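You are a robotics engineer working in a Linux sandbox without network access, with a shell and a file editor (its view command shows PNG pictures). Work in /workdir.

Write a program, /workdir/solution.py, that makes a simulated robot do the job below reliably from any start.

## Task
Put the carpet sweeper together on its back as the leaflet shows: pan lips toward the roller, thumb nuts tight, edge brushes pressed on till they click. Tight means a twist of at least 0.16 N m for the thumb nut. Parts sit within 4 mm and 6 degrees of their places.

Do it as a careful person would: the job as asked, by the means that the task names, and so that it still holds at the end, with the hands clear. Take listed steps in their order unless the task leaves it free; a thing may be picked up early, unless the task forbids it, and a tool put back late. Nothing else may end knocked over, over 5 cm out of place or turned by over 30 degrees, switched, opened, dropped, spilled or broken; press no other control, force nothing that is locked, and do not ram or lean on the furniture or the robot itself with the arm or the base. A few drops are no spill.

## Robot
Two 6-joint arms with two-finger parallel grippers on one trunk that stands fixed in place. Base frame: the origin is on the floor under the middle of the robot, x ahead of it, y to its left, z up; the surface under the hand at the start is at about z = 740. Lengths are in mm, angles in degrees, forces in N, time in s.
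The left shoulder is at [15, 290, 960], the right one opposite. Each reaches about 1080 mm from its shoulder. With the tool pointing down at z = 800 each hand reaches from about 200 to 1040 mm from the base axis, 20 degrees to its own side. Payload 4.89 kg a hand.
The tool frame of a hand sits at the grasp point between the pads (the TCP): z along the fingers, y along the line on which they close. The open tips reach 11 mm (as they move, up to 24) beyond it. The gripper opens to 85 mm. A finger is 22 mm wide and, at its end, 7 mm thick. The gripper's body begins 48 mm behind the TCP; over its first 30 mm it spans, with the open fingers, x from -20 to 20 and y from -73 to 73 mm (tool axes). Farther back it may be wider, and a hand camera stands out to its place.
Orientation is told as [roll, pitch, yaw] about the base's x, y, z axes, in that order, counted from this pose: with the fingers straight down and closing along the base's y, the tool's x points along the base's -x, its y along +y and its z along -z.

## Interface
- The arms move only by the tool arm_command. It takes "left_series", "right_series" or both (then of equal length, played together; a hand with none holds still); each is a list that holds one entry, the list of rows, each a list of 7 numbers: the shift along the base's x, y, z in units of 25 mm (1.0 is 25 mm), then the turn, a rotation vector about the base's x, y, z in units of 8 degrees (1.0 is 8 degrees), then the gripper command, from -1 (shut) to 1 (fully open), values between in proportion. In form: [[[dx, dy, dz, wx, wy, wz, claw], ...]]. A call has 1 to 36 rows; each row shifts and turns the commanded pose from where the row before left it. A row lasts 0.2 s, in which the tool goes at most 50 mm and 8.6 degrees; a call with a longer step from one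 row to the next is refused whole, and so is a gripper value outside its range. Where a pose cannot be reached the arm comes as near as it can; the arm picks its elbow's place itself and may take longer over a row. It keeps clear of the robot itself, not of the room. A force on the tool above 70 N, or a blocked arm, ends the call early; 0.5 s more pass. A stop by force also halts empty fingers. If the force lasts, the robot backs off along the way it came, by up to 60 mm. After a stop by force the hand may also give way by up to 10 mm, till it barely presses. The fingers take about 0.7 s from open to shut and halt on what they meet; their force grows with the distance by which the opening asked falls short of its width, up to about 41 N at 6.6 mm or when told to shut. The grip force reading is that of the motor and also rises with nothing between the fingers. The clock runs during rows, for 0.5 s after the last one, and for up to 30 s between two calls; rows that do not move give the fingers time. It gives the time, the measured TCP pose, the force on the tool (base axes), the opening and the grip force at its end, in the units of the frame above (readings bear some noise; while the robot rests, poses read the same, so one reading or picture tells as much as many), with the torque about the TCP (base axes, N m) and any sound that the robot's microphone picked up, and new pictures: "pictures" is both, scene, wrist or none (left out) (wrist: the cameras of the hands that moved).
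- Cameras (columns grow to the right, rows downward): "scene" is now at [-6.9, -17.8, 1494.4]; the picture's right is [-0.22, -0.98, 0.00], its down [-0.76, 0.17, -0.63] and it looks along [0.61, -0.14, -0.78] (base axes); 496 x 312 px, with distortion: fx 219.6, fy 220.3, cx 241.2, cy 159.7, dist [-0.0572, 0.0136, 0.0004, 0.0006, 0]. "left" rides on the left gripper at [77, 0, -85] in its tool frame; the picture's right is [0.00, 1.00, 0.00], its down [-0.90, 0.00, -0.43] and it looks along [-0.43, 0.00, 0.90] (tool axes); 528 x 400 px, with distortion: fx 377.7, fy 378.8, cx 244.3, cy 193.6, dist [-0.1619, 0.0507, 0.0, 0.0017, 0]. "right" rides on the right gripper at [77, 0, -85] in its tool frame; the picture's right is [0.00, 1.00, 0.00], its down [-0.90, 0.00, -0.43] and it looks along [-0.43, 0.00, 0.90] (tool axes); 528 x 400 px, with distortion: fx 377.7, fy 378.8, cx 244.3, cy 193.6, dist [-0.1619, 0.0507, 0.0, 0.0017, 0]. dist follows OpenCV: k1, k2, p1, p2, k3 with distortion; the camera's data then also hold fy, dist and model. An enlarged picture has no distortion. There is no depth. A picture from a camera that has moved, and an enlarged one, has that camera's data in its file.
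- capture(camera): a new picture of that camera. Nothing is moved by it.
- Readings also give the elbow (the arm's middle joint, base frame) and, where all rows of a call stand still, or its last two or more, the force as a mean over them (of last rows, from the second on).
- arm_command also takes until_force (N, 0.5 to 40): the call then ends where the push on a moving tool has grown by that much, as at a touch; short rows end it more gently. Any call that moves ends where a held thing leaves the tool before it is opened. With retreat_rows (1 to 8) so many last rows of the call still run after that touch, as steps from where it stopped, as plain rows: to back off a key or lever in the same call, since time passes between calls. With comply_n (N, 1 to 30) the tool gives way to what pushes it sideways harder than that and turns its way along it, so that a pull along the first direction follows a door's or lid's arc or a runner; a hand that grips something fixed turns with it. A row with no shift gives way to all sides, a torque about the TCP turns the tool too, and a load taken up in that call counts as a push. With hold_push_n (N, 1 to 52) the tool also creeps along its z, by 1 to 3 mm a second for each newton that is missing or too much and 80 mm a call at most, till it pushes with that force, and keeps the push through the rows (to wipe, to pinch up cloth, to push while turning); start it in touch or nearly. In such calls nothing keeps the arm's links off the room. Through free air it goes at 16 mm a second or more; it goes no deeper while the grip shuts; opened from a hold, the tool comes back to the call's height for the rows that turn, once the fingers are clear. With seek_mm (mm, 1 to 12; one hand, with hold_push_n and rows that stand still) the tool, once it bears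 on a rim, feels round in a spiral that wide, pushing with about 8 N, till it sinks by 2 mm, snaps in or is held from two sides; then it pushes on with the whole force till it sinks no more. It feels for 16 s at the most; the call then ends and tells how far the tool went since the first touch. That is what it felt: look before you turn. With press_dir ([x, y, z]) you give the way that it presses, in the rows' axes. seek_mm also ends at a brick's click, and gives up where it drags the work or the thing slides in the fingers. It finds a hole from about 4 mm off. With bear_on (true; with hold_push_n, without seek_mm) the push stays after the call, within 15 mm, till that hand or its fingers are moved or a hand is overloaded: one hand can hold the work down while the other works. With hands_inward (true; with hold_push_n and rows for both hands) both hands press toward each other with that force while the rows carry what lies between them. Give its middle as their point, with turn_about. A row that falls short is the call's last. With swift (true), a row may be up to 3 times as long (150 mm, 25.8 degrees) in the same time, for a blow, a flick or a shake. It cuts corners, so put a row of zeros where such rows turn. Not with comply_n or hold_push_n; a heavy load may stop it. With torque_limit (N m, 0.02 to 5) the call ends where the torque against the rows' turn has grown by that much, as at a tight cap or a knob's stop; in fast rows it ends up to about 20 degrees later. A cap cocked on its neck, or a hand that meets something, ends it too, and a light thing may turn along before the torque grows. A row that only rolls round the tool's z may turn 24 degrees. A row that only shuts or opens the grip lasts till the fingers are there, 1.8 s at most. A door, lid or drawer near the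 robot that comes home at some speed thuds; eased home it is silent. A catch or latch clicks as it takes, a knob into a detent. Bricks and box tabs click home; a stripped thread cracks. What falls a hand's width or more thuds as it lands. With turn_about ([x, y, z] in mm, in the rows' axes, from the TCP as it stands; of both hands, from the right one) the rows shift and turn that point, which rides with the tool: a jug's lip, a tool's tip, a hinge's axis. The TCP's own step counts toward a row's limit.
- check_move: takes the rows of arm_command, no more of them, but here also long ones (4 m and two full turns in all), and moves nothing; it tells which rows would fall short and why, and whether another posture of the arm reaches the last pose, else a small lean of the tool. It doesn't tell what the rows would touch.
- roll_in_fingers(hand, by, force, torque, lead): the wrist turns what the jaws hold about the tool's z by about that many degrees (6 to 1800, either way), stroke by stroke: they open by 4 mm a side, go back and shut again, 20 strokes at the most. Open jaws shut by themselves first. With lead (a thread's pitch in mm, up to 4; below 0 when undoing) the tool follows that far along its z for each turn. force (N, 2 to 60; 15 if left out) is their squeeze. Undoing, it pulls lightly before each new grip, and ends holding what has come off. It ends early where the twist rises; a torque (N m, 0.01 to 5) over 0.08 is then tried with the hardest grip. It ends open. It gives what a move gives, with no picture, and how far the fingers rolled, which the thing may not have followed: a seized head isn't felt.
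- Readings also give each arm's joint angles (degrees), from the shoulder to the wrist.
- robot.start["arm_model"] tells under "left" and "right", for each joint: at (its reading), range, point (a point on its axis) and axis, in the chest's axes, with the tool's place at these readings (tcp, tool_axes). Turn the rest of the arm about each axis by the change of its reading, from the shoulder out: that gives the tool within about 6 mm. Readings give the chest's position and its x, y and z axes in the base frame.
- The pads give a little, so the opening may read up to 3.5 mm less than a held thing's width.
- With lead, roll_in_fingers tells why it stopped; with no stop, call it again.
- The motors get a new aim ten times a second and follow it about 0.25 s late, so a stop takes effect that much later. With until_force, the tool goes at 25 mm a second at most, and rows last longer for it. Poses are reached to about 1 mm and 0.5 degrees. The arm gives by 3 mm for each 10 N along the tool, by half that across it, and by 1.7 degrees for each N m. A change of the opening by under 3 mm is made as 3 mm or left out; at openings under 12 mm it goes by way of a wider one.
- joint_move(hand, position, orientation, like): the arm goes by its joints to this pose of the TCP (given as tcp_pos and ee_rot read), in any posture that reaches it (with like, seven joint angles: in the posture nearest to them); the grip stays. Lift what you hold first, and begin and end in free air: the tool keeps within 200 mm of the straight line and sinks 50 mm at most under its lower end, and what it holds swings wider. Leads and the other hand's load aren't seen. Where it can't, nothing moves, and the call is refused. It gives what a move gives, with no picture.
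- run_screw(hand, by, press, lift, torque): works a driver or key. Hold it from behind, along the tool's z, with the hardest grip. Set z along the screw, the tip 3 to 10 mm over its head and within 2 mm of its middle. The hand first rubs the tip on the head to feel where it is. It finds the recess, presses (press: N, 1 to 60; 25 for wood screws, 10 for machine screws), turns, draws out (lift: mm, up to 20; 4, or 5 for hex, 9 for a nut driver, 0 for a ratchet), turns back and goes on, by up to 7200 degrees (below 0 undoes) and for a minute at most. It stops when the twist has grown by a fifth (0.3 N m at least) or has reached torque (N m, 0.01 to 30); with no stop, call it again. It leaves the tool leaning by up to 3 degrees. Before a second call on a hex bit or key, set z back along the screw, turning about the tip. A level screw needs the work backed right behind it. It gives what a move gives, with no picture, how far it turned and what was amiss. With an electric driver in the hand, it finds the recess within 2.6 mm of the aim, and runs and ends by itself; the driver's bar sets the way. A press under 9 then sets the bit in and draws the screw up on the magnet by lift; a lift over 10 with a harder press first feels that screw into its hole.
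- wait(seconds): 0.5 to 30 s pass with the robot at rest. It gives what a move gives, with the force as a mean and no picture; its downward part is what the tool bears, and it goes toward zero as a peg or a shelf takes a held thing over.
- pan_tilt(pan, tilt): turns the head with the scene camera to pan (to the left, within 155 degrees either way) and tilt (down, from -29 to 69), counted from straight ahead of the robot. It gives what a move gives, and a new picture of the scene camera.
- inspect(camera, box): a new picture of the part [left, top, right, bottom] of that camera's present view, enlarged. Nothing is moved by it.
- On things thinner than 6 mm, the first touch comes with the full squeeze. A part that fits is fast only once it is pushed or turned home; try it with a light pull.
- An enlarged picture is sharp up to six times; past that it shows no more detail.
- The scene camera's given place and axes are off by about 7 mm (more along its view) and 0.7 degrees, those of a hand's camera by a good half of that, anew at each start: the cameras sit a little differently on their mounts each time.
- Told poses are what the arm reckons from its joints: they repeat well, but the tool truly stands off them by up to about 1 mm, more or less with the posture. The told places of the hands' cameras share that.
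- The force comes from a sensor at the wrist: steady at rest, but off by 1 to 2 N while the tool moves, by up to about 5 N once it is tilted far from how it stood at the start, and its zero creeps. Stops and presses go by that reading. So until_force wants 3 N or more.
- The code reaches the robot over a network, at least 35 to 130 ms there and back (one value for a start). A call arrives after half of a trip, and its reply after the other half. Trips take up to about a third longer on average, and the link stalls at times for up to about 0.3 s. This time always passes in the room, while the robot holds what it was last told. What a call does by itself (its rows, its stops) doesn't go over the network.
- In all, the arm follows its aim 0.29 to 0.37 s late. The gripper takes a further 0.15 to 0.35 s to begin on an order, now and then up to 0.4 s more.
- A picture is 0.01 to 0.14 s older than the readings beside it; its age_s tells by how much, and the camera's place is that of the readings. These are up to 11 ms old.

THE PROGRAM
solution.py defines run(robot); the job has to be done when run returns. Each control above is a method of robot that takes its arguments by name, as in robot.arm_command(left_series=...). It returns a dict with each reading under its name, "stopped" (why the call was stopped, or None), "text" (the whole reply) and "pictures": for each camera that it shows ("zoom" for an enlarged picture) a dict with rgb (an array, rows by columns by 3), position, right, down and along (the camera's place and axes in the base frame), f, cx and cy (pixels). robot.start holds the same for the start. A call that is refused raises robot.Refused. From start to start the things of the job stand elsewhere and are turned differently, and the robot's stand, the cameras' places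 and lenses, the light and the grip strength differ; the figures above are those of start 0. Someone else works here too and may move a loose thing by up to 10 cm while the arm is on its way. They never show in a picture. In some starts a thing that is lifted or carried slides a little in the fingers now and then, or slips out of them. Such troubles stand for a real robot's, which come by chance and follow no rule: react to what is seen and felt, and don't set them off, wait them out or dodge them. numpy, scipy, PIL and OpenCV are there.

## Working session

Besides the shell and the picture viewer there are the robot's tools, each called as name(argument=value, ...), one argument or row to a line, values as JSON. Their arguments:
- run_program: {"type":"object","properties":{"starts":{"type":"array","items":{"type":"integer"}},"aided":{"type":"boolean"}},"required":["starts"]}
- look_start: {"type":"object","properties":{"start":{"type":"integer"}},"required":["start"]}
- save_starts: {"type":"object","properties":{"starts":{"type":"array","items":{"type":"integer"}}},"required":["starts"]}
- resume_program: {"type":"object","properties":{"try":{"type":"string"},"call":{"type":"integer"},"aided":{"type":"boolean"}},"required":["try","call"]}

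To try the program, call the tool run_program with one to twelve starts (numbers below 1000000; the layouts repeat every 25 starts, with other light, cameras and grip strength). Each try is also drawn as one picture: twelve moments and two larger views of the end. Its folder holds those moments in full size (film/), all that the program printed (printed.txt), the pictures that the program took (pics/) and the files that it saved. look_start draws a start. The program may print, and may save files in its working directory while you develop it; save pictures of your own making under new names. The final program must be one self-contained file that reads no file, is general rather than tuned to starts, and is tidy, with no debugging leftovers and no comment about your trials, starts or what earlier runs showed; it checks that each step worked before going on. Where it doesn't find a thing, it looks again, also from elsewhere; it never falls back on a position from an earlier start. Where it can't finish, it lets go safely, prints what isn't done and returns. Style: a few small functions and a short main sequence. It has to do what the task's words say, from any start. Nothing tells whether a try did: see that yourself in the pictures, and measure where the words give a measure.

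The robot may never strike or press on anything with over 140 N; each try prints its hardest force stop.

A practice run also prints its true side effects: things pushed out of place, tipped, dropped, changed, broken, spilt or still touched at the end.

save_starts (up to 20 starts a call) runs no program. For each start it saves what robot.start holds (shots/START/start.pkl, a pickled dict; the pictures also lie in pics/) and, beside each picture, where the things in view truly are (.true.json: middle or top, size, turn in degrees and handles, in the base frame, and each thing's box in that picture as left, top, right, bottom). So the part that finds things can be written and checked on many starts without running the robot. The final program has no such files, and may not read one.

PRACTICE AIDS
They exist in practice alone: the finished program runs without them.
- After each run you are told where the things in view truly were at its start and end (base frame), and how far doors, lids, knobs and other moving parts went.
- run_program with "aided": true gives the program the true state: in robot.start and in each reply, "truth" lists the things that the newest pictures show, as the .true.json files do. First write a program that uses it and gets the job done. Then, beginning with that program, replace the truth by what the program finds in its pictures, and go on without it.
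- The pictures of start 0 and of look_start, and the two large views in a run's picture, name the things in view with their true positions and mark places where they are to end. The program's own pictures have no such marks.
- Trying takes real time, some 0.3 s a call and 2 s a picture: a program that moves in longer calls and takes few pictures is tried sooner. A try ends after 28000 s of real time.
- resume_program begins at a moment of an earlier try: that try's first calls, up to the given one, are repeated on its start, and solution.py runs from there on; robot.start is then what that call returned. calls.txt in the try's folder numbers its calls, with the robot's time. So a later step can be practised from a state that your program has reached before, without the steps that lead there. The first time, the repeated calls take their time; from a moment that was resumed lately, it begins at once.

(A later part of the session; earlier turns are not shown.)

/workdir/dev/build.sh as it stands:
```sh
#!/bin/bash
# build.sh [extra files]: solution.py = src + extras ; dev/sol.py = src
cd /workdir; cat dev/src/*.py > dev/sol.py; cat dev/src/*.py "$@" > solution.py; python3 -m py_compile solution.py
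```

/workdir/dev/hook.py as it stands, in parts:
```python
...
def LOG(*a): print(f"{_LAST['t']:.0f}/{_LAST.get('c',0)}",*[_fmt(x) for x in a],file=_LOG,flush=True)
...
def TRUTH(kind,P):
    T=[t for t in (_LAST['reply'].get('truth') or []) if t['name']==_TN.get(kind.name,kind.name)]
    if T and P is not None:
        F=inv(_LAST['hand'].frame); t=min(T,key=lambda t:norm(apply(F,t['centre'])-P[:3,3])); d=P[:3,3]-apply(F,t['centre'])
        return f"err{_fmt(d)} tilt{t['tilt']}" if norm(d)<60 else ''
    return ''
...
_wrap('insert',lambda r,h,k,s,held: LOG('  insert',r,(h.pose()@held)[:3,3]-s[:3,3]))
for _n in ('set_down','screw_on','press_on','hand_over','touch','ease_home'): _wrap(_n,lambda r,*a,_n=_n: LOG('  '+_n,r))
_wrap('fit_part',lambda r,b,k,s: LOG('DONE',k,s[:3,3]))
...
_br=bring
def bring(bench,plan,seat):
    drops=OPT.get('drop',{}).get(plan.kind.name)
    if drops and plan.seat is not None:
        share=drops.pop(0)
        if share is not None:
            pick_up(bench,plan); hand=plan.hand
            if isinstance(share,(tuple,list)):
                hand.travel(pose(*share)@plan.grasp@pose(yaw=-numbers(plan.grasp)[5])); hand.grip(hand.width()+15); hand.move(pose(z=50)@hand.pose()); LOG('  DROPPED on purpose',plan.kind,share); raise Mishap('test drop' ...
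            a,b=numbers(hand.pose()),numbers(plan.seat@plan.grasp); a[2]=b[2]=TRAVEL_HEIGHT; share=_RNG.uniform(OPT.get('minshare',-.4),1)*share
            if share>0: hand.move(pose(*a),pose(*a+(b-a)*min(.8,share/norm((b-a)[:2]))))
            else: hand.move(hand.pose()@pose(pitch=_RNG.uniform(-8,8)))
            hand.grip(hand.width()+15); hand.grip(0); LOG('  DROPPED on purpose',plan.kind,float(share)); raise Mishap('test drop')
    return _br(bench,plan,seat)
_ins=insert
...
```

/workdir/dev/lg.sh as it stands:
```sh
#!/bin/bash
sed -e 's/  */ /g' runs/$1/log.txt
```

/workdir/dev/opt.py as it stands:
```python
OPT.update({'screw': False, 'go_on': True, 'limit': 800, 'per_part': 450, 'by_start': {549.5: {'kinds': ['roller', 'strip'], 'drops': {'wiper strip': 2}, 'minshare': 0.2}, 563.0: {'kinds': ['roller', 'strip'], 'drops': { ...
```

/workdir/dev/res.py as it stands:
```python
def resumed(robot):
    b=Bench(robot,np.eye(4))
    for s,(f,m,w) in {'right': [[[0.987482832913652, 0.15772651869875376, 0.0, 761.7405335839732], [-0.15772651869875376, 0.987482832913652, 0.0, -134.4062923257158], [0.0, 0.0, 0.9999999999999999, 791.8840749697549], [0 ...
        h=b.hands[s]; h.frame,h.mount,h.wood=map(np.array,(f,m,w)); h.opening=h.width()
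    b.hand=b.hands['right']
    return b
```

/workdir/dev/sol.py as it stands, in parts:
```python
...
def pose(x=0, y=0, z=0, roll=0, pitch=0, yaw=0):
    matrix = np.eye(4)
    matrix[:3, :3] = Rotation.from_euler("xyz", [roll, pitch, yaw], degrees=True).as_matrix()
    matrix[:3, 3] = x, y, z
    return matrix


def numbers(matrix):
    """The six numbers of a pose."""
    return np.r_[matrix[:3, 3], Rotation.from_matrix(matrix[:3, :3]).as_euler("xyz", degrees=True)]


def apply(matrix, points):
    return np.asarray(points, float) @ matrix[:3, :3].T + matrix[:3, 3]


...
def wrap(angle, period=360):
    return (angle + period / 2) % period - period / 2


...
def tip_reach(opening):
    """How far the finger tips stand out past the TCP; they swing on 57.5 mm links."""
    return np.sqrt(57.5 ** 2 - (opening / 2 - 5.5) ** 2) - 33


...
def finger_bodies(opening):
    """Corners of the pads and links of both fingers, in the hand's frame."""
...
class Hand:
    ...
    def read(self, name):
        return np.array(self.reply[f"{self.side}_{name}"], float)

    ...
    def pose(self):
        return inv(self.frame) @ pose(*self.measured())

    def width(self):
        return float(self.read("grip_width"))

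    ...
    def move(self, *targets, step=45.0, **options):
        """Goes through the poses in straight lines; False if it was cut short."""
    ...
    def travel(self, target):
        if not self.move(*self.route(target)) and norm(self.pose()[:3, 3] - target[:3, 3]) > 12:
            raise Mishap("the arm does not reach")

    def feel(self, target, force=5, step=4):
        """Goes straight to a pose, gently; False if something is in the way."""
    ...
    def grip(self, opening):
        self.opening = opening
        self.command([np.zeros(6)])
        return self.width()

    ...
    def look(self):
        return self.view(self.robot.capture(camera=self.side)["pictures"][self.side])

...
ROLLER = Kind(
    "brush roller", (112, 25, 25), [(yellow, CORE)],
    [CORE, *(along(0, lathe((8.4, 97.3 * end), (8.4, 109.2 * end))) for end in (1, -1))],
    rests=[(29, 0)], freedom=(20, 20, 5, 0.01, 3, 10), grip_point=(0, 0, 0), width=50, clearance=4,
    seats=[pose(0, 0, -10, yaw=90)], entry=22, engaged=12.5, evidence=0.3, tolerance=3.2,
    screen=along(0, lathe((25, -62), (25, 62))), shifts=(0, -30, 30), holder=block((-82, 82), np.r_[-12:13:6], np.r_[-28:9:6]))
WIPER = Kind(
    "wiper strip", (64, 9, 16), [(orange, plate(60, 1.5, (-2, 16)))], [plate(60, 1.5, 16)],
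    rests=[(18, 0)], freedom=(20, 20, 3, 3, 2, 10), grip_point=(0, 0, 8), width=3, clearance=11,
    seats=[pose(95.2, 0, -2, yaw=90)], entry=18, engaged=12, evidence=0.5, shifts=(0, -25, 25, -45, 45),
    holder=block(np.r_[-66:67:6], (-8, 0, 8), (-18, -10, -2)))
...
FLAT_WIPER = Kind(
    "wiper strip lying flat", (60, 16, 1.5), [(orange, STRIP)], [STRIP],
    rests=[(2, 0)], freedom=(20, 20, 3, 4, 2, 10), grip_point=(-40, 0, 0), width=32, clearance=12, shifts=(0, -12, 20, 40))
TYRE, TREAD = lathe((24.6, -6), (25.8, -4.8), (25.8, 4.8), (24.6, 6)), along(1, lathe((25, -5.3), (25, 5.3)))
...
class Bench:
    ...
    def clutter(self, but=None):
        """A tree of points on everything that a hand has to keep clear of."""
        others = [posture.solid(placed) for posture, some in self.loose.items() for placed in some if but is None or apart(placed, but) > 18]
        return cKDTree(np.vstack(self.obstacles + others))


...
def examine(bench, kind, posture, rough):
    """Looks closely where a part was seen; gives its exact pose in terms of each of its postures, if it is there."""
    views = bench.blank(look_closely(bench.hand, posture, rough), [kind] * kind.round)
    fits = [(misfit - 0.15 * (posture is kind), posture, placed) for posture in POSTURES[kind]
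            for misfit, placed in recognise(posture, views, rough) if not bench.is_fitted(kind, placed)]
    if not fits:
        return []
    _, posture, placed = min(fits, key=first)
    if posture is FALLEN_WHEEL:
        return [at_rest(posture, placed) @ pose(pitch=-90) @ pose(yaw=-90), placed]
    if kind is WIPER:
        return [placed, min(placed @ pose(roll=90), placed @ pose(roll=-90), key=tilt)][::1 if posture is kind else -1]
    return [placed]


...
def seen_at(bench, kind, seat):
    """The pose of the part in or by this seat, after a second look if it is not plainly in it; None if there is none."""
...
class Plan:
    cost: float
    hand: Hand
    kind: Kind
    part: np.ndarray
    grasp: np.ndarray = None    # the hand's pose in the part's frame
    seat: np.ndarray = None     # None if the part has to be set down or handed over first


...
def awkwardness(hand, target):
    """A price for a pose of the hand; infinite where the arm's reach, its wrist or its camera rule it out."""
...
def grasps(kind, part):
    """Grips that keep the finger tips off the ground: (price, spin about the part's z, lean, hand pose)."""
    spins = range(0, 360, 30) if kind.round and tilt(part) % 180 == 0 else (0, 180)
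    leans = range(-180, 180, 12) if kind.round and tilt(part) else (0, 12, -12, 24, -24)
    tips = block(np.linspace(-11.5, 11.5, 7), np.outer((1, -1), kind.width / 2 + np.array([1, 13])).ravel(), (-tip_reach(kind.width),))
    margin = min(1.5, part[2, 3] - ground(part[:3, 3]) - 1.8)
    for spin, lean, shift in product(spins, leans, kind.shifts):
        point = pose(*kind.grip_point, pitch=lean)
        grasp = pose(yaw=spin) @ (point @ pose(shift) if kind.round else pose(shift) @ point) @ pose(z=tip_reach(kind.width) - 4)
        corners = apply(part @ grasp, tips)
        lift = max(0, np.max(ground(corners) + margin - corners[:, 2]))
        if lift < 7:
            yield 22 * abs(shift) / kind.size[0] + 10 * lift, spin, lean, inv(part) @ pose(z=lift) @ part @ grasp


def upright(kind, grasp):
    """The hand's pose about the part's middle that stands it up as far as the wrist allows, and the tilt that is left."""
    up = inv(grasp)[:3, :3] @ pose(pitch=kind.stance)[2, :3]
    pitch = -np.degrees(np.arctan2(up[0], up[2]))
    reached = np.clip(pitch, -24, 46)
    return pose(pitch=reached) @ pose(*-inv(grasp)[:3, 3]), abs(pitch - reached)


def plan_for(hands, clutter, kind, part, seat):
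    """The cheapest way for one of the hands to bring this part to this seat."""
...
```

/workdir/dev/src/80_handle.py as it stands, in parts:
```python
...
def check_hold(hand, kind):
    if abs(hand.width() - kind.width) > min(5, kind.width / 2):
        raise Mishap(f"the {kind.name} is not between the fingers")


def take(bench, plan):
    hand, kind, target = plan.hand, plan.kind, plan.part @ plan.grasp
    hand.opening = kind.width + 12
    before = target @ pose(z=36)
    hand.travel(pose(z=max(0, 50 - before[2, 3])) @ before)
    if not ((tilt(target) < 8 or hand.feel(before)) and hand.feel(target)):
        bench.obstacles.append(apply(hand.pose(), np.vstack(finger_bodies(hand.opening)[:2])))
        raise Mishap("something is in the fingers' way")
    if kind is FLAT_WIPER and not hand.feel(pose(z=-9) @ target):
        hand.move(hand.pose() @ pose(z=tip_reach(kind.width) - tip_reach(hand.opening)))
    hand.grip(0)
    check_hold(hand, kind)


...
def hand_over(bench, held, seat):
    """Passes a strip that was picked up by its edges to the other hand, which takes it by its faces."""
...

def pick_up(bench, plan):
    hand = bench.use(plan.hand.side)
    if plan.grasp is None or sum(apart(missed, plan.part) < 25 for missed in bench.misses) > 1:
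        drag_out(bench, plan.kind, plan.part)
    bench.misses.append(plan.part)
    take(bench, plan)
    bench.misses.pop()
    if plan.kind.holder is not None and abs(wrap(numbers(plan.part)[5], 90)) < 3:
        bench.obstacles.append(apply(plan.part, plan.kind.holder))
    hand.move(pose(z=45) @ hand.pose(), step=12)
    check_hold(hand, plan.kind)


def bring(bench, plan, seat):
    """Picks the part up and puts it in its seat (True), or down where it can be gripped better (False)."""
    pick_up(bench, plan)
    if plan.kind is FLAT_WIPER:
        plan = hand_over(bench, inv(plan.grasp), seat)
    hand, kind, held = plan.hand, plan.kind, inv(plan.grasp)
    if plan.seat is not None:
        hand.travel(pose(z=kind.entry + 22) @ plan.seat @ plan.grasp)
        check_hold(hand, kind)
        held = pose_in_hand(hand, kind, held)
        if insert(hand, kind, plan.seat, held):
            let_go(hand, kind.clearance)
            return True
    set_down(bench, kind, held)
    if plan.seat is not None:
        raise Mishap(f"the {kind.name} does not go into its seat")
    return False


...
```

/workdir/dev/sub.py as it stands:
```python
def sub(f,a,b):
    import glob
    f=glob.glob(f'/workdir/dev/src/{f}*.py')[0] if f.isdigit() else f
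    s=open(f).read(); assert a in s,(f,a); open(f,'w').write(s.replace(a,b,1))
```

View /workdir/dev/v.png

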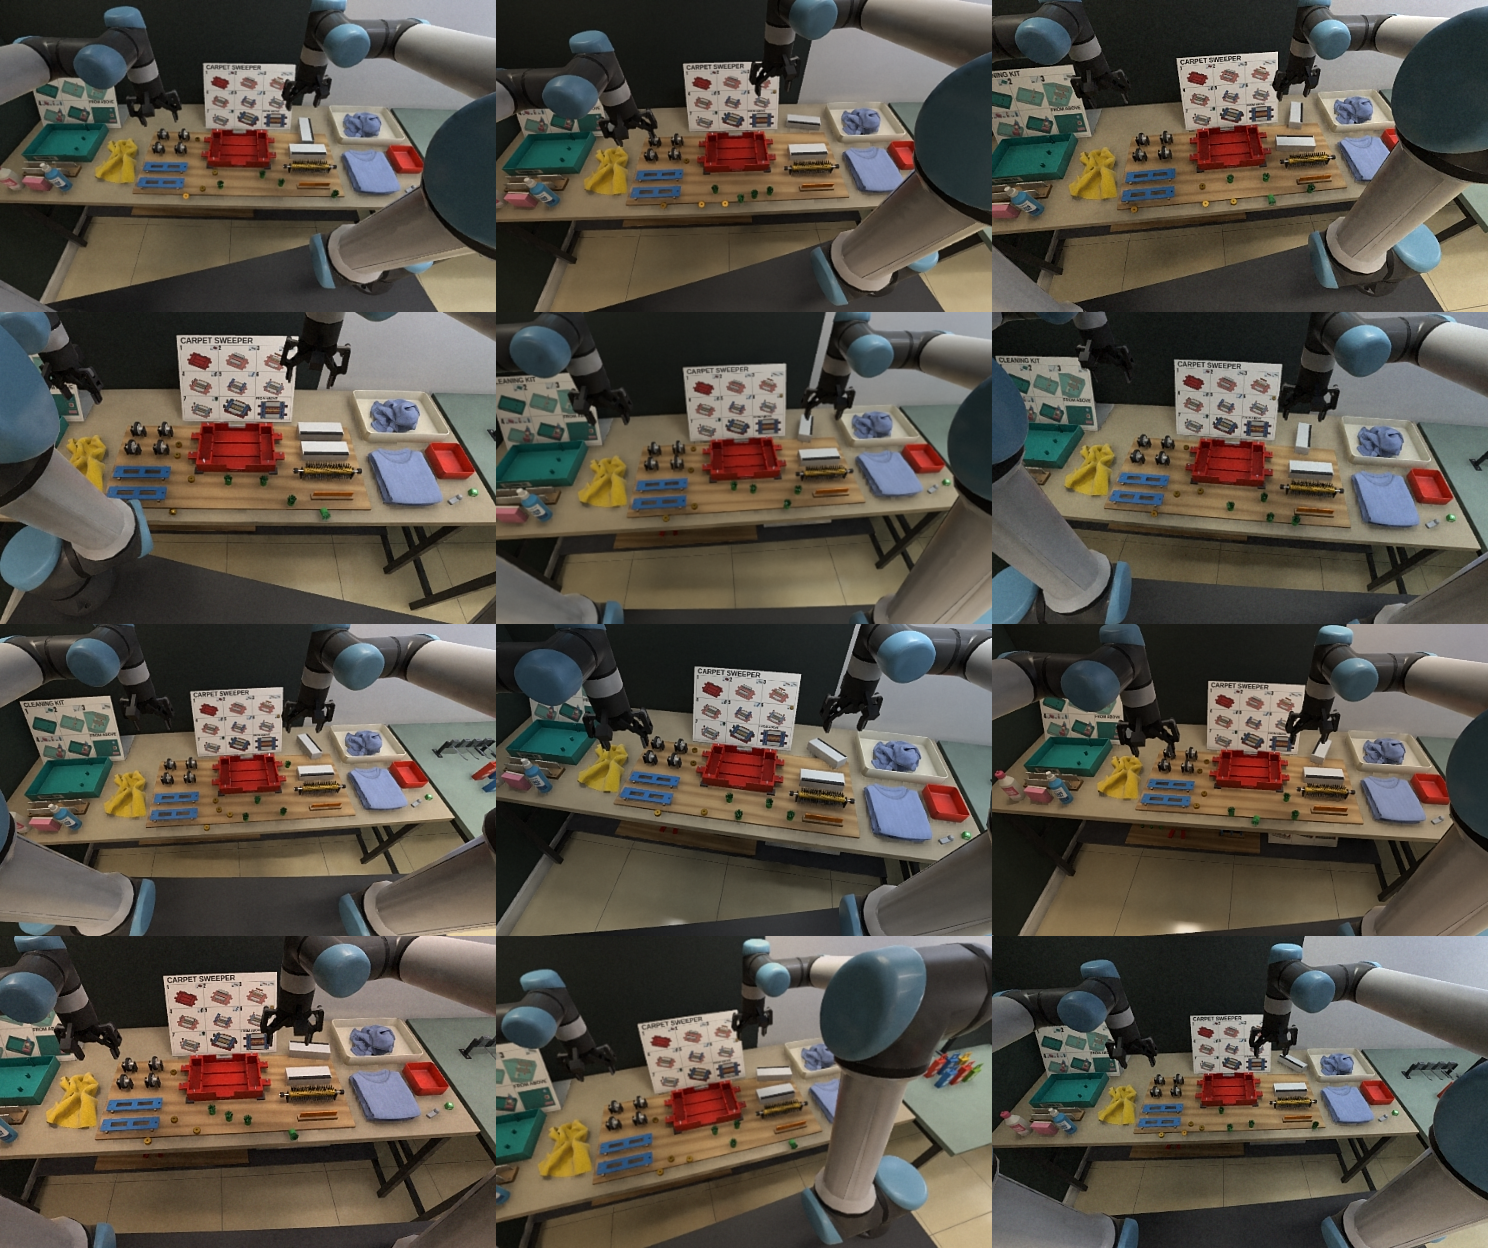

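```bash
cd /workdir/dev; cp -r src src_v5; cat > t18.py <<'EOF'
from sub import sub
import re
sub('80','''    hand.travel(pose(z=max(0, 50 - before[2, 3])) @ before)
''','''    lowest = apply(before, np.vstack(finger_bodies(hand.opening)))[:, 2].min()
    hand.travel(pose(z=max(0, 28 - lowest)) @ before)
''')
sub('80','''    if kind is FLAT_WIPER and not hand.feel(pose(z=-9) @ target):
        hand.move(hand.pose() @ pose(z=tip_reach(kind.width) - tip_reach(hand.opening)))
    hand.grip(0)
    check_hold(hand, kind)
''','''    if kind is FLAT_WIPER:
        plan = tip_up(plan)
    hand.grip(0)
    check_hold(hand, plan.kind)
    return plan
''')
sub('80','''def take(bench, plan):
''','''def tip_up(plan):
    """One finger bears on the thin edge of a strip that lies flat, so that it rears up; the other folds it upright."""
    hand, wide = plan.hand, plan.hand.opening
    hand.feel(pose(z=-9) @ hand.pose())
    start = pose(z=-1.5) @ hand.pose()
    with suppress(Mishap):
        for hand.opening in (wide, 36, 30, 24):
            hand.move(pose(*plan.part[:2, 1] * (wide - hand.opening) / 2, 0.3 * max(0, 30 - hand.opening)) @ start, until_force=40)
    grasp = pose((inv(plan.grasp)[0, 3] * -1), 0, 29)
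    seat = min((WIPER.seats[0] @ pose(yaw=turn) for turn in (0, 180)), key=lambda seat: awkwardness(hand, seat @ grasp))
    return Plan(plan.cost, hand, WIPER, hand.pose() @ inv(grasp), grasp, seat)


def take(bench, plan):
''')
sub('80','pose((inv(plan.grasp)[0, 3] * -1), 0, 29)','pose(-inv(plan.grasp)[0, 3], 0, 29)')
s=open('src/80_handle.py').read()
s=re.sub(r'def hand_over\(.*?\n\n\n','',s,1,flags=re.S); open('src/80_handle.py','w').write(s)
sub('80','''    take(bench, plan)
    bench.misses.pop()
    if plan.kind.holder is not None and abs(wrap(numbers(plan.part)[5], 90)) < 3:
        bench.obstacles.append(apply(plan.part, plan.kind.holder))
    hand.move(pose(z=45) @ hand.pose(), step=12)
    check_hold(hand, plan.kind)
''','''    taken = take(bench, plan)
    bench.misses.pop()
    if plan.kind.holder is not None and abs(wrap(numbers(plan.part)[5], 90)) < 3:
        bench.obstacles.append(apply(plan.part, plan.kind.holder))
    hand.move(pose(z=45) @ hand.pose(), step=12)
    check_hold(hand, taken.kind)
    return taken
''')
sub('80','''    pick_up(bench, plan)
    if plan.kind is FLAT_WIPER:
        plan = hand_over(bench, inv(plan.grasp), seat)
''','''    plan = pick_up(bench, plan)
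''')
sub('80','def bring(bench, plan, seat):','def bring(bench, plan):')
sub('80','bring(bench, plan, seat):\n                return','bring(bench, plan):\n                return')
sub('70','has to be set down or handed over first','has to be set down first')
sub('/workdir/dev/hook.py',"'hand_over'","'tip_up'")
sub('/workdir/dev/hook.py',"def bring(bench,plan,seat):","def bring(bench,plan):")
sub('/workdir/dev/hook.py',"_br(bench,plan,seat)","_br(bench,plan)")
EOF
python3 t18.py; grep -n "FLAT_WIPER" src/*.py; cat res.py | cut -c1-200; cat mkres.py
```

```text
src/50_parts.py:65:FLAT_WIPER = Kind(
src/50_parts.py:98:POSTURES = {kind: [kind] for kind in LEAFLET} | {WIPER: [WIPER, FLAT_WIPER], WHEEL: [WHEEL, FALLEN_WHEEL]}
src/60_bench.py:108:        return placed if tilt(placed) > (9 if kind is FLAT_WIPER else 2.5) else pose(*placed[:3, 3], yaw=numbers(placed)[5])
src/80_handle.py:34:    if kind is FLAT_WIPER:

def resumed(robot):
    b=Bench(robot,np.eye(4))
    for s,(f,m,w) in {'right': [[[0.987482832913652, 0.15772651869875376, 0.0, 761.7405335839732], [-0.15772651869875376, 0.987482832913652, 0.0, -134.4062923257158], [0.0, 0.0, 0.9999999999999999, 79
        h=b.hands[s]; h.frame,h.mount,h.wood=map(np.array,(f,m,w)); h.opening=h.width()
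    b.hand=b.hands['right']
    return b
# mkres.py RUN N : writes res.py with the hands' calibration as of view N (for resume experiments)
import sys,pickle
run,n=sys.argv[1],int(sys.argv[2]); c={}
for i in range(1,n+1):
    d=pickle.load(open(f'/workdir/runs/{run}/views/{i}.pkl','rb')); c[d['side']]=[d[k].tolist() for k in ('frame','mount','wood')]; last=d['side']
open('/workdir/dev/res.py','w').write(f'''
def resumed(robot):
    b=Bench(robot,np.eye(4))
    for s,(f,m,w) in {c!r}.items():
        h=b.hands[s]; h.frame,h.mount,h.wood=map(np.array,(f,m,w)); h.opening=h.width()
    b.hand=b.hands[{last!r}]
    return b
''')/workdir/dev/t18.py:35: DeprecationWarning: 'count' is passed as positional argument
  s=re.sub(r'def hand_over\(.*?\n\n\n','',s,1,flags=re.S); open('src/80_handle.py','w').write(s)
```

```bash
cd /workdir/dev; cat > t18.py <<'EOF'
from sub import sub
sub('70','''        point = pose(*kind.grip_point, pitch=lean)
        grasp = pose(yaw=spin) @''','''        point = pose(x, 0, z, pitch=lean)
        grasp = pose(y=y, yaw=spin) @''')
sub('70','''    for spin, lean, shift in product(spins, leans, kind.shifts):
''','''    x, y, z = kind.grip_point
    for spin, lean, shift in product(spins, leans, kind.shifts):
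''')
sub('50','grip_point=(-40, 0, 0), width=32, clearance=12, shifts=(0, -12, 20, 40))','grip_point=(-30, -8.3, 0), width=32, clearance=12, shifts=(0, -20, 20))')
sub('60','''    if kind is WIPER:
        return [placed, min(''','''    if kind is WIPER:
        placed = placed @ pose(yaw=180 * (placed[2, 1] > 0))   # lying flat, its thin edge is the lower one: that is +y
        return [placed, min(''')
EOF
python3 t18.py; cat > x1.py <<'EOF'
def _run(robot):
    r=robot.arm_command(right_series=[[[0,0,0,0,0,0,1]]],left_series=[[[0,0,0,0,0,0,1]]],pictures='both'); robot.start={**robot.start,**r}
    b=resumed(robot); h=b.hand; P=pose(-141.4,-231.4,-42.1,yaw=90); _LAST['deadline']=9e9
    b.obstacles+= [apply(pose(-186.5,-299,-26,yaw=90),WIPER.holder),apply(pose(-106.6,-294,-15,yaw=90),ROLLER.holder)]
    for i in range(7):
        ps=examine(b,WIPER,FLAT_WIPER,P)
        if not ps: break
        P=ps[1]; plan=plan_for([h],b.clutter(),FLAT_WIPER,P,WIPER.seats[0]); LOG('TRY',plan)
        try:
            if i==6: LOG(bring(b,plan)); seen_at(b,WIPER,WIPER.seats[0]); break
            plan=pick_up(b,plan)
            h.look(); LOG('LIFTED',h.width(),TRUTH(WIPER,h.pose()@inv(plan.grasp)))
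            h.travel(pose(-140,-215,0,yaw=-90)@plan.grasp); h.feel(pose(z=-40)@h.pose()); P=pose(-140,-215,-42,yaw=90)
        except Mishap: pass
        with suppress(Mishap): h.grip(75)
        with suppress(Mishap): h.move(pose(z=50)@h.pose())
EOF
cd ..; dev/build.sh dev/hook.py dev/res.py dev/x1.py
```

```text
(no output)
```

resume_program(
  try="020_start8",
  call=94,
  aided=true,
)

```text
start 8: the program ran to its end; ended at 376 s after 95 calls; force stops 1, the hardest at 70 N; side effects: none; picture: runs/025_start8/film.png
truly, at the start (base frame, mm): dust pan middle [860.0, -475.0, 767.0], turned 147.0 degrees; dust pan middle [699.0, -428.0, 769.0], turned -99.0 degrees; brush roller middle [610.0, -409.0, 780.0], turned -99.0 degrees; sweeper wheel middle [891.0, 210.0, 780.0], turned -99.0 degrees; sweeper wheel middle [875.0, 111.0, 780.0], turned -99.0 degrees; sweeper wheel middle [807.0, 223.0, 780.0], turned -99.0 degrees; sweeper wheel middle [791.0, 124.0, 780.0], turned -99.0 degrees; axle cover middle [710.0, 188.0, 760.0], turned -9.0 degrees; axle cover middle [631.0, 200.0, 760.0], turned -9.0 degrees; wiper strip middle [530.0, -402.0, 767.0], turned -99.0 degrees; thumb nut middle [653.0, 55.0, 755.0], turned -99.0 degrees; thumb nut middle [839.0, 45.0, 755.0], turned -65.0 degrees; thumb nut middle [782.0, 74.0, 755.0], turned 128.0 degrees; thumb nut middle [595.0, 83.0, 755.0], turned 62.0 degrees; edge brush middle [516.0, -128.0, 752.0], turned 47.0 degrees; edge brush middle [520.0, -269.0, 763.0], turned -42.0 degrees
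truly, at the end (base frame, mm): dust pan middle [699.0, -428.0, 769.0], turned -99.0 degrees; brush roller middle [761.0, -135.0, 783.0], turned -99.0 degrees; sweeper wheel middle [891.0, 210.0, 780.0], turned -99.0 degrees; sweeper wheel middle [875.0, 111.0, 780.0], turned -99.0 degrees; sweeper wheel middle [807.0, 223.0, 780.0], turned -99.0 degrees; sweeper wheel middle [791.0, 124.0, 780.0], turned -99.0 degrees; axle cover middle [710.0, 188.0, 760.0], turned -9.0 degrees; axle cover middle [631.0, 200.0, 760.0], turned -9.0 degrees; wiper strip middle [592.0, -343.0, 750.0], turned -103.0 degrees; thumb nut middle [653.0, 55.0, 755.0], turned -99.0 degrees; thumb nut middle [839.0, 45.0, 755.0], turned -65.0 degrees; thumb nut middle [782.0, 74.0, 755.0], turned 128.0 degrees; thumb nut middle [595.0, 83.0, 755.0], turned 62.0 degrees; edge brush middle [516.0, -128.0, 752.0], turned 47.0 degrees; edge brush middle [520.0, -269.0, 763.0], turned -42.0 degrees; edge brush middle [553.0, -44.0, 763.0], turned -125.0 degrees
fitted 0 mishaps 9 real 799
```

```bash
cd /workdir; dev/lg.sh 025_start8 | grep -v refine | cut -c1-220
```

```text
191/5 examine right v2 wiper strip lying flat [-141.4 -231.4 -42.1] -> ([-141.4 -231.4 -42.3 84.9 -0.1 -90],[-141.4 -231.4 -42.3 -5.1 -0.1 -90]) err[0.5 0.5 -0.4] tilt90
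191/5 TRY Plan(150,right,wiper strip lying flat,part[-141.4 -231.4 -42.3 0 0 -90],grasp[-50 -8.3 21.7 0 0 0],seatNone)
200/9 * r touch [-149.1 -181.7 -20.9 0 0.1 -89.9] w 43.90 F [0.2 0.2 2.5]
202/10 * r touch [-148.8 -181.6 -21.3 0 0.1 -89.9] w 43.90 F [-0.1 0.5 1.2]
204/12 AIM off right [-1.1 0.3 2.7] F [-1.1 0.8 7.8]
206/13 AIM off right [-2.6 0.3 3.4] F [-6.8 0.5 10.4]
208/14 * r the held thing left the tool [-140.5 -181.5 -17.1 0 0 -89.8] w 26.40 F [-5.4 0.4 9.5]
208/14 MISHAP stopped in row 1 (right hand): the held thing left the tool; right [-140.5 -181.5 -17.1 0 0 -89.8] w 26.40
208/14 tip_up Plan(150,right,wiper strip,part[-140.3 -231.5 -46.1 0 0 -89.8],grasp[-50 0 29 0 0 0],seat[95.2 0 -2 0 0 90])
209/15 MISHAP the wiper strip is not between the fingers right [-142.7 -181.7 -9.7 0.1 -0.2 -89.6] w 12.30
219/21 examine right v4 wiper strip lying flat [-141.4 -231.4 -42.3] -> ([-135.6 -231.7 -42 84.7 0 -90],[-135.6 -231.7 -42 -5.3 0 -90]) err[0.2 0.2 -0.1] tilt90
219/21 TRY Plan(150,right,wiper strip lying flat,part[-135.6 -231.7 -42 0 0 -90],grasp[-50 -8.3 21.7 0 0 0],seatNone)
227/24 * r touch [-143.6 -181.7 -21 0 -0.1 -90.1] w 44.90 F [0.5 -0.4 2.8]
231/27 AIM off right [-0.7 -0.1 3] F [-4.5 -0.8 10.2]
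233/28 AIM off right [-1.6 0.2 4.1] F [-5.7 2.3 12.4]
233/28 tip_up Plan(150,right,wiper strip,part[-135.3 -231.5 -45.5 -0.1 -0.1 -90],grasp[-50 0 29 0 0 0],seat[95.2 0 -2 0 0 90])
235/29 MISHAP the wiper strip is not between the fingers right [-137.1 -180.7 -9.1 0.3 -0.2 -90.7] w 13.30
245/35 examine right v6 wiper strip lying flat [-135.6 -231.7 -42] -> ([-135.6 -231.2 -41.9 84.8 0 -91.6],[-135.6 -231.2 -41.9 -5.2 0 -91.6]) err[0.3 0.7 0] tilt90
245/35 TRY Plan(150,right,wiper strip lying flat,part[-135.6 -231.2 -41.9 0 0 -91.6],grasp[-50 -8.3 21.7 0 0 0],seatNone)
245/35 drag_out wiper strip lying flat [-135.6 -231.2 -41.9 0 0 -91.6]
252/37 * r touch [-135.6 -231.1 -16.3 0 0 -0.1] w 0.00 F [0.1 0.4 1.4]
253/38 * r touch [-135.6 -231.1 -16.3 0 0 -0.1] w 0.00 F [-0.1 0.3 2.1]
257/40 AIM off right [-0.4 1.6 1.9] F [0.4 1.9 4.3]
257/40 MISHAP the wiper strip lying flat had to be moved first right [-136 -289.5 -16 0.2 0 -0.1] w 0.00
267/46 examine right v8 wiper strip lying flat [-135.6 -231.2 -41.9] -> ([-135.7 -231.9 -41.9 85.4 -0.2 -91.6],[-135.7 -231.9 -41.9 -4.6 -0.2 -91.6]) err[0.2 0 0] tilt90
267/46 TRY Plan(150,right,wiper strip lying flat,part[-135.7 -231.9 -41.9 0 0 -91.6],grasp[-50 -8.3 21.7 0 0 0],seatNone)
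279/49 * r touch [-142.4 -182.3 -20.2 0.1 0 -91.5] w 44.50 F [0.7 0.2 1.8]
280/50 * r touch [-143 -182.4 -20.1 0.1 0 -91.5] w 44.50 F [0.8 -0.3 1.5]
286/54 * r the force on the tool passed its limit at 70 N (the readings are from after the stop) [-136 -182.5 -14.6 -0.4 0.2 -91.5] w 24.10 F [-0.1 0.6 -0.6]
286/54 tip_up Plan(150,right,wiper strip,part[-137.5 -232.4 -43.8 -0.4 0.2 -91.5],grasp[-50 0 29 0 0 0],seat[95.2 0 -2 0 0 90])
288/55 MISHAP the wiper strip is not between the fingers right [-136.2 -182.7 -14.3 -0.4 0.2 -91.5] w 0.00
299/61 examine right v10 wiper strip lying flat [-135.7 -231.9 -41.9] -> ([-135.2 -231.9 -42.2 86.6 0.1 -93.2],[-135.2 -231.9 -42.2 -3.4 0.1 -93.2]) err[-0.3 -0.2 -0.3] tilt90
299/61 TRY Plan(150,right,wiper strip lying flat,part[-135.2 -231.9 -42.2 0 0 -93.2],grasp[-50 -8.3 21.7 0 0 0],seatNone)
311/64 * r touch [-141.1 -180.9 -20 0.1 -0.1 -92.9] w 44.50 F [1.3 0.5 0.9]
317/68 AIM off right [-2.6 0.3 2.7] F [-5.5 2.5 8.9]
317/68 tip_up Plan(150,right,wiper strip,part[-136.1 -231.2 -45.8 0.2 -0.2 -92.9],grasp[-50 0 29 0 0 0],seat[95.2 0 -2 0 0 90])
320/69 MISHAP the wiper strip is not between the fingers right [-133.4 -180.9 -6.1 0.4 -0.1 -93.5] w 11.60
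332/75 examine right v12 wiper strip lying flat [-135.2 -231.9 -42.2] -> ([-138.2 -231.4 -42.5 86.3 0.1 -93.9],[-138.2 -231.4 -42.5 -3.7 0.1 -93.9]) err[-0.2 -0.1 -0.6] tilt90
332/75 TRY Plan(150,right,wiper strip lying flat,part[-138.2 -231.4 -42.5 0 0 -93.9],grasp[-50 -8.3 21.7 0 0 0],seatNone)
332/75 drag_out wiper strip lying flat [-138.2 -231.4 -42.5 0 0 -93.9]
340/77 * r touch [-138.5 -231.7 -16.3 -0.1 0.1 0.2] w 0.00 F [-0.4 1.1 1.1]
341/78 * r touch [-138.5 -231.7 -16.3 -0.1 0.1 0.2] w 0.00 F [-0.3 1.1 1.5]
346/80 AIM off right [-0.2 1.7 1.8] F [0.4 3 4.2]
346/80 MISHAP the wiper strip lying flat had to be moved first right [-138.7 -290 -16.1 0 0 0.2] w 0.00
355/86 examine right v14 wiper strip lying flat [-138.2 -231.4 -42.5] -> ([-137.9 -231.8 -41.5 83.9 -0.1 -93.9],[-137.9 -231.8 -41.5 -6.1 -0.1 -93.9]) err[-0.1 0.5 0.4] tilt90
355/86 TRY Plan(150,right,wiper strip lying flat,part[-137.9 -231.8 -41.5 0 0 -93.9],grasp[-50 -8.3 21.7 0 0 0],seatNone)
367/89 * r touch [-142.3 -180.7 -20.7 0.1 0 -93.7] w 44.50 F [0.6 0 1.8]
372/92 * r the held thing left the tool [-134.6 -181.3 -17.9 0.5 0 -93.5] w 30.40 F [-1.2 0.5 3.2]
372/92 MISHAP stopped in row 1 (right hand): the held thing left the tool; right [-134.6 -181.3 -17.9 0.5 0 -93.5] w 30.40
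372/92 tip_up Plan(150,right,wiper strip,part[-137.5 -231.2 -46.9 0.5 0 -93.5],grasp[-50 0 29 0 0 0],seat[95.2 0 -2 0 0 90])
373/93 MISHAP the wiper strip is not between the fingers right [-134.6 -181.2 -16.3 0.3 0 -93.5] w 0.00
```

```bash
cd /workdir; dev/lg.sh 024_start8 | grep -v -e refine -e examine | cut -c1-160 | head -50; grep -n "grip_width" runs/024_start8/calls.txt | head -3; sed -n 95,120p runs/024_start8/calls.txt | cut -c1-200
```

```text
198/7 * r touch [-149.4 -191.1 -20.1 0.1 0.2 -89.9] w 43.90 F [0.3 0 0.6]
199/8 * r touch [-148.8 -191.5 -20.9 0 0.1 -89.9] w 43.90 F [0.1 0 1.4]
201/9 * r touch [-149.1 -191.4 -20.8 0.1 0.1 -89.9] w 43.90 F [0.3 -0.1 0.6]
201/10 TRY -40 2 -1.00 4.03 touch [-149.1 -191.4 -20.8] 43.90 err[0.5 0.4 -3.6] tilt76
202/12 pressed [-149.8 -191.3 -21.1] err[0.5 0.4 -3.6] tilt76
203/13 grip 36 [-146.1 -191.5 -20.1] 36.40 [-3.4 1.9 8] 
205/14 AIM off right [-1.9 0.1 2.9] F [-7.3 1.1 11.5]
205/15 grip 30 [-144 -191.3 -19.4] 30.80 [-7.3 1.1 11.5] err[1.5 0.5 -2.6] tilt82
207/16 AIM off right [-2.4 -0.4 4.2] F [-6 0.8 10.1]
207/16 grip 24 [-141.6 -191.8 -16.3] 24.40 [-6 0.8 10.1] 
208/17 AIM off right [-3.7 -0.1 5.2] F [-15.6 0.3 17]
208/17 grip 18 [-139.8 -191.5 -13.5] 16.80 [-15.6 0.3 17] 
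212/19 lifted 3.20
212/20 err[-0.2 1.2 35.3] tilt3
215/22 * r touch [-139.2 -185.3 7.9 -0.1 -0.1 -90.1] w 2.90 F [0 -0.3 1]
216/23 * r touch [-139.4 -185.3 7.9 -0.1 -0.1 -90.1] w 2.90 F [-0.2 -0.4 0.5]
238/31 * r touch [-163.9 -186.8 -20.6 -0.1 -0.1 -90] w 44.50 F [0.8 0.7 2]
240/32 * r touch [-164.4 -186.5 -20.7 0.1 -0.2 -90] w 44.50 F [-0.3 0.8 0.8]
240/33 TRY -40 3 -1.00 0.28 touch [-164.4 -186.5 -20.7] 44.50 err[0.9 0.3 -3.6] tilt76
240/35 pressed [-164.1 -186.5 -21.1] err[0.9 0.3 -3.6] tilt76
242/36 grip 36 [-160.5 -186.4 -20.2] 36.40 [-0.5 -0.6 5.1] 
244/37 AIM off right [-0.6 0.3 2.8] F [-3.8 0.1 8.7]
244/38 grip 30 [-158 -186.1 -19.4] 30.40 [-3.8 0.1 8.7] err[0.9 0.3 -3.6] tilt76
246/39 AIM off right [-1.2 0.2 3.4] F [-5.9 1.6 11.7]
246/39 grip 24 [-155.6 -186.3 -17] 26.00 [-5.9 1.6 11.7] 
248/40 * r the held thing left the tool [-151.6 -186.5 -15.7 0 -0.1 -90.2] w 17.20 F [-1.1 0.5 1.3]
248/40 MISHAP stopped in row 1 (right hand): the held thing left the tool; right [-151.6 -186.5 -15.7 0 -0.1 -90.2] w 17.20
270/48 * r touch [-157.2 -188.1 -19 -0.1 0 -87.5] w 44.50 F [0.2 -0.3 1.4]
272/49 * r touch [-157.6 -188 -19.2 0.1 0 -88] w 44.50 F [1.4 0.3 2.1]
272/50 TRY -40 4 -1.00 6.43 touch [-157.6 -188 -19.2] 44.50 err[0.1 0.3 -0.6] tilt90
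273/52 pressed [-157.4 -187.9 -19.4] err[0.1 0.3 -3.6] tilt77
274/53 grip 36 [-153.5 -188.2 -19.4] 36.80 [2 0 5.6] 
276/55 grip 30 [-150.8 -188.2 -18.8] 30.00 [1 0 5.5] err[2.1 0.6 -3.6] tilt76
278/56 grip 24 [-148.8 -187.6 -16.9] 26.40 [-4.5 0.3 7.8] 
280/57 * r the held thing left the tool [-144.5 -188 -16 0.5 -0.1 -88] w 18.50 F [-1.9 -0.1 4.9]
280/57 MISHAP stopped in row 1 (right hand): the held thing left the tool; right [-144.5 -188 -16 0.5 -0.1 -88] w 18.50
296/65 * r touch [-146.3 -177.9 -21.1 -0.2 -0.2 -86.8] w 44.50 F [-0.6 0.4 1]
297/66 * r touch [-146.2 -177.9 -21.2 0 -0.2 -86.8] w 44.50 F [-0.6 0.5 1]
297/67 TRY -50 1 -1.00 5.74 touch [-146.2 -177.9 -21.2] 44.50 err[0.1 0.5 -0.6] tilt90
298/69 pressed [-146.1 -178 -21.2] err[0.1 0.5 -0.6] tilt90
300/70 AIM off right [-0.2 0 2.9] F [-0.5 -0.2 7.8]
300/70 grip 36 [-142.4 -177.7 -19.8] 34.80 [-0.5 -0.2 7.8] 
301/71 AIM off right [-1.1 -0.1 4.3] F [-5.8 0.1 13.4]
301/72 grip 30 [-140.3 -177.6 -18.4] 31.20 [-5.8 0.1 13.4] err[0.1 0.5 -1.6] tilt87
303/73 AIM off right [-1.9 -0.6 4.2] F [-8.9 0.9 13.3]
303/73 grip 24 [-138.1 -177.9 -16.7] 24.40 [-8.9 0.9 13.3] 
304/74 * r the held thing left the tool [-134.7 -177.2 -15.8 -0.2 0 -86.8] w 16.00 F [-1.8 -0.1 2.8]
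304/74 MISHAP stopped in row 1 (right hand): the held thing left the tool; right [-134.7 -177.2 -15.8 -0.2 0 -86.8] w 16.00
319/82 * r touch [-140 -175.7 -20.4 0.1 0 -93.4] w 43.90 F [0.6 1 1.5]
321/83 * r touch [-140.3 -175.7 -20.5 0.3 0 -93.4] w 43.90 F [0.4 0.1 0.8]
95 186.3 s arm_command
96 188.1 s arm_command
97 188.3 s inspect
98 191.3 s arm_command
99 191.4 s inspect
100 193.7 s arm_command
101 198.2 s arm_command
102 199.4 s arm_command
103 200.6 s arm_command
104 200.7 s capture
105 201.6 s arm_command
106 201.7 s capture
107 203.3 s arm_command
108 204.9 s arm_command
109 205.0 s capture
110 206.6 s arm_command
111 208.2 s arm_command
112 210.2 s arm_command
113 212.0 s arm_command
114 212.0 s capture
115 213.0 s arm_command
116 214.9 s arm_command
117 216.0 s arm_command
118 217.5 s arm_command
119 218.7 s arm_command
120 223.8 s arm_command
```

```bash
cd /workdir/dev; cat > t18.py <<'EOF'
from sub import sub
sub('80','''        plan = tip_up(plan)
    hand.grip(0)
    check_hold(hand, plan.kind)
''','''        return tip_up(plan)
    hand.grip(0)
    check_hold(hand, kind)
''')
sub('80','''    grasp = pose(-inv(plan.grasp)[0, 3], 0, 29)
''','''    hand.grip(0)
    grasp = pose(-inv(plan.grasp)[0, 3], 0, 30)
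''')
EOF
python3 t18.py; sed -i 's/for i in range(7)/for i in range(9)/; s/if i==6:/if i>=4:/' x1.py; cd ..; dev/build.sh dev/hook.py dev/res.py dev/x1.py
```

```text
(no output)
```

resume_program(
  try="020_start8",
  call=94,
  aided=true,
)

```text
start 8: the program ran to its end; ended at 339 s after 94 calls; force stops 0; side effects: none; picture: runs/026_start8/film.png
truly, at the start (base frame, mm): dust pan middle [860.0, -475.0, 767.0], turned 147.0 degrees; dust pan middle [699.0, -428.0, 769.0], turned -99.0 degrees; brush roller middle [610.0, -409.0, 780.0], turned -99.0 degrees; sweeper wheel middle [891.0, 210.0, 780.0], turned -99.0 degrees; sweeper wheel middle [875.0, 111.0, 780.0], turned -99.0 degrees; sweeper wheel middle [807.0, 223.0, 780.0], turned -99.0 degrees; sweeper wheel middle [791.0, 124.0, 780.0], turned -99.0 degrees; axle cover middle [710.0, 188.0, 760.0], turned -9.0 degrees; axle cover middle [631.0, 200.0, 760.0], turned -9.0 degrees; wiper strip middle [530.0, -402.0, 767.0], turned -99.0 degrees; thumb nut middle [653.0, 55.0, 755.0], turned -99.0 degrees; thumb nut middle [839.0, 45.0, 755.0], turned -65.0 degrees; thumb nut middle [782.0, 74.0, 755.0], turned 128.0 degrees; thumb nut middle [595.0, 83.0, 755.0], turned 62.0 degrees; edge brush middle [516.0, -128.0, 752.0], turned 47.0 degrees; edge brush middle [520.0, -269.0, 763.0], turned -42.0 degrees
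truly, at the end (base frame, mm): dust pan middle [861.0, -475.0, 767.0], turned 147.0 degrees; dust pan middle [699.0, -428.0, 769.0], turned -99.0 degrees; brush roller middle [762.0, -135.0, 783.0], turned -99.0 degrees; sweeper wheel middle [891.0, 210.0, 780.0], turned -99.0 degrees; sweeper wheel middle [875.0, 111.0, 780.0], turned -99.0 degrees; sweeper wheel middle [807.0, 223.0, 780.0], turned -99.0 degrees; sweeper wheel middle [791.0, 124.0, 780.0], turned -99.0 degrees; axle cover middle [710.0, 188.0, 760.0], turned -9.0 degrees; axle cover middle [631.0, 200.0, 760.0], turned -9.0 degrees; wiper strip middle [856.0, -150.0, 791.0], turned 81.0 degrees; thumb nut middle [653.0, 55.0, 755.0], turned -99.0 degrees; thumb nut middle [839.0, 45.0, 755.0], turned -65.0 degrees; thumb nut middle [782.0, 74.0, 755.0], turned 128.0 degrees; thumb nut middle [595.0, 83.0, 755.0], turned 62.0 degrees; edge brush middle [516.0, -128.0, 752.0], turned 47.0 degrees; edge brush middle [520.0, -269.0, 763.0], turned -42.0 degrees
fitted 0 mishaps 3 real 644
```

```bash
cd /workdir; dev/lg.sh 026_start8 | grep -v -e refine -e 'AIM' -e '\* r touch' -e tip_up -e examine | cut -c1-180
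```

```text
191/5 TRY Plan(150,right,wiper strip lying flat,part[-141.4 -231.5 -42.2 0 0 -90],grasp[-50 -8.3 21.7 0 0 0],seatNone)
209/15 took wiper strip lying flat w 10.40
211/17 LIFTED 3.20 err[-0.6 0.5 5] tilt5
222/25 TRY Plan(143,right,wiper strip lying flat,part[-160.8 -210.1 -41.5 0 0 96],grasp[30 -8.3 21.7 0 0 180],seatNone)
236/32 * r the held thing left the tool [-165.6 -179.6 -16.1 0.2 -0.2 -84.2] w 22.80 F [1.4 -0.3 0.7]
236/32 MISHAP stopped in row 1 (right hand): the held thing left the tool; right [-165.6 -179.6 -16.1 0.2 -0.2 -84.2] w 22.80
237/33 took wiper strip lying flat w 0.00
238/34 * r the held thing left the tool [-165.8 -179.7 6.4 0.3 -0.2 -84.2] w 0.00 F [-0.2 0.7 -0.5]
238/34 MISHAP stopped in row 3 (right hand): the held thing left the tool; right [-165.8 -179.7 6.4 0.3 -0.2 -84.2] w 0.00
246/40 TRY Plan(142,right,wiper strip lying flat,part[-157.5 -209.6 -42.2 0 0 -85],grasp[-30 -8.3 21.7 0 0 0],seatNone)
263/49 took wiper strip lying flat w 12.70
264/51 LIFTED 2.90 err[0.2 1.2 1.2] tilt1
276/59 TRY Plan(143,right,wiper strip lying flat,part[-158.1 -215.5 -42.2 0 0 91.1],grasp[30 -8.3 21.7 0 0 180],seatNone)
291/67 took wiper strip lying flat w 0.00
292/68 * r the held thing left the tool [-161.9 -185.8 10.5 0.1 0.2 -89] w 0.00 F [-0.4 0.1 0.1]
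292/68 MISHAP stopped in row 3 (right hand): the held thing left the tool; right [-161.9 -185.8 10.5 0.1 0.2 -89] w 0.00
300/74 TRY Plan(143,right,wiper strip lying flat,part[-157.5 -215.7 -42.2 0 0 -89],grasp[-30 -8.3 21.7 0 0 0],seatNone)
315/82 took wiper strip lying flat w 12.30
323/84 in_hand v12 [0 0 0 0 0 0] 
329/88 insert True [0 -0.2 2.5]
332/90 True
339/94 seen_at v14 [95.4 -0.1 -2.7 -1.5 -0.1 90] err[-0.1 0.4 -1.8] tilt0
```

```bash
cd /workdir; ls -d runs/018*; echo "OPT.update(screw=True)" > dev/opt.py; dev/build.sh dev/hook.py dev/opt.py; cp -r dev/src dev/src_v6; df -h . | tail -1
```

```text
runs/018_start10
runs/018_start14
runs/018_start18
runs/018_start3
runs/018_start5
runs/018_start6
runs/018_start8
runs/018_start9
/dev/vda        252G  9.3G   72G  12% /
```

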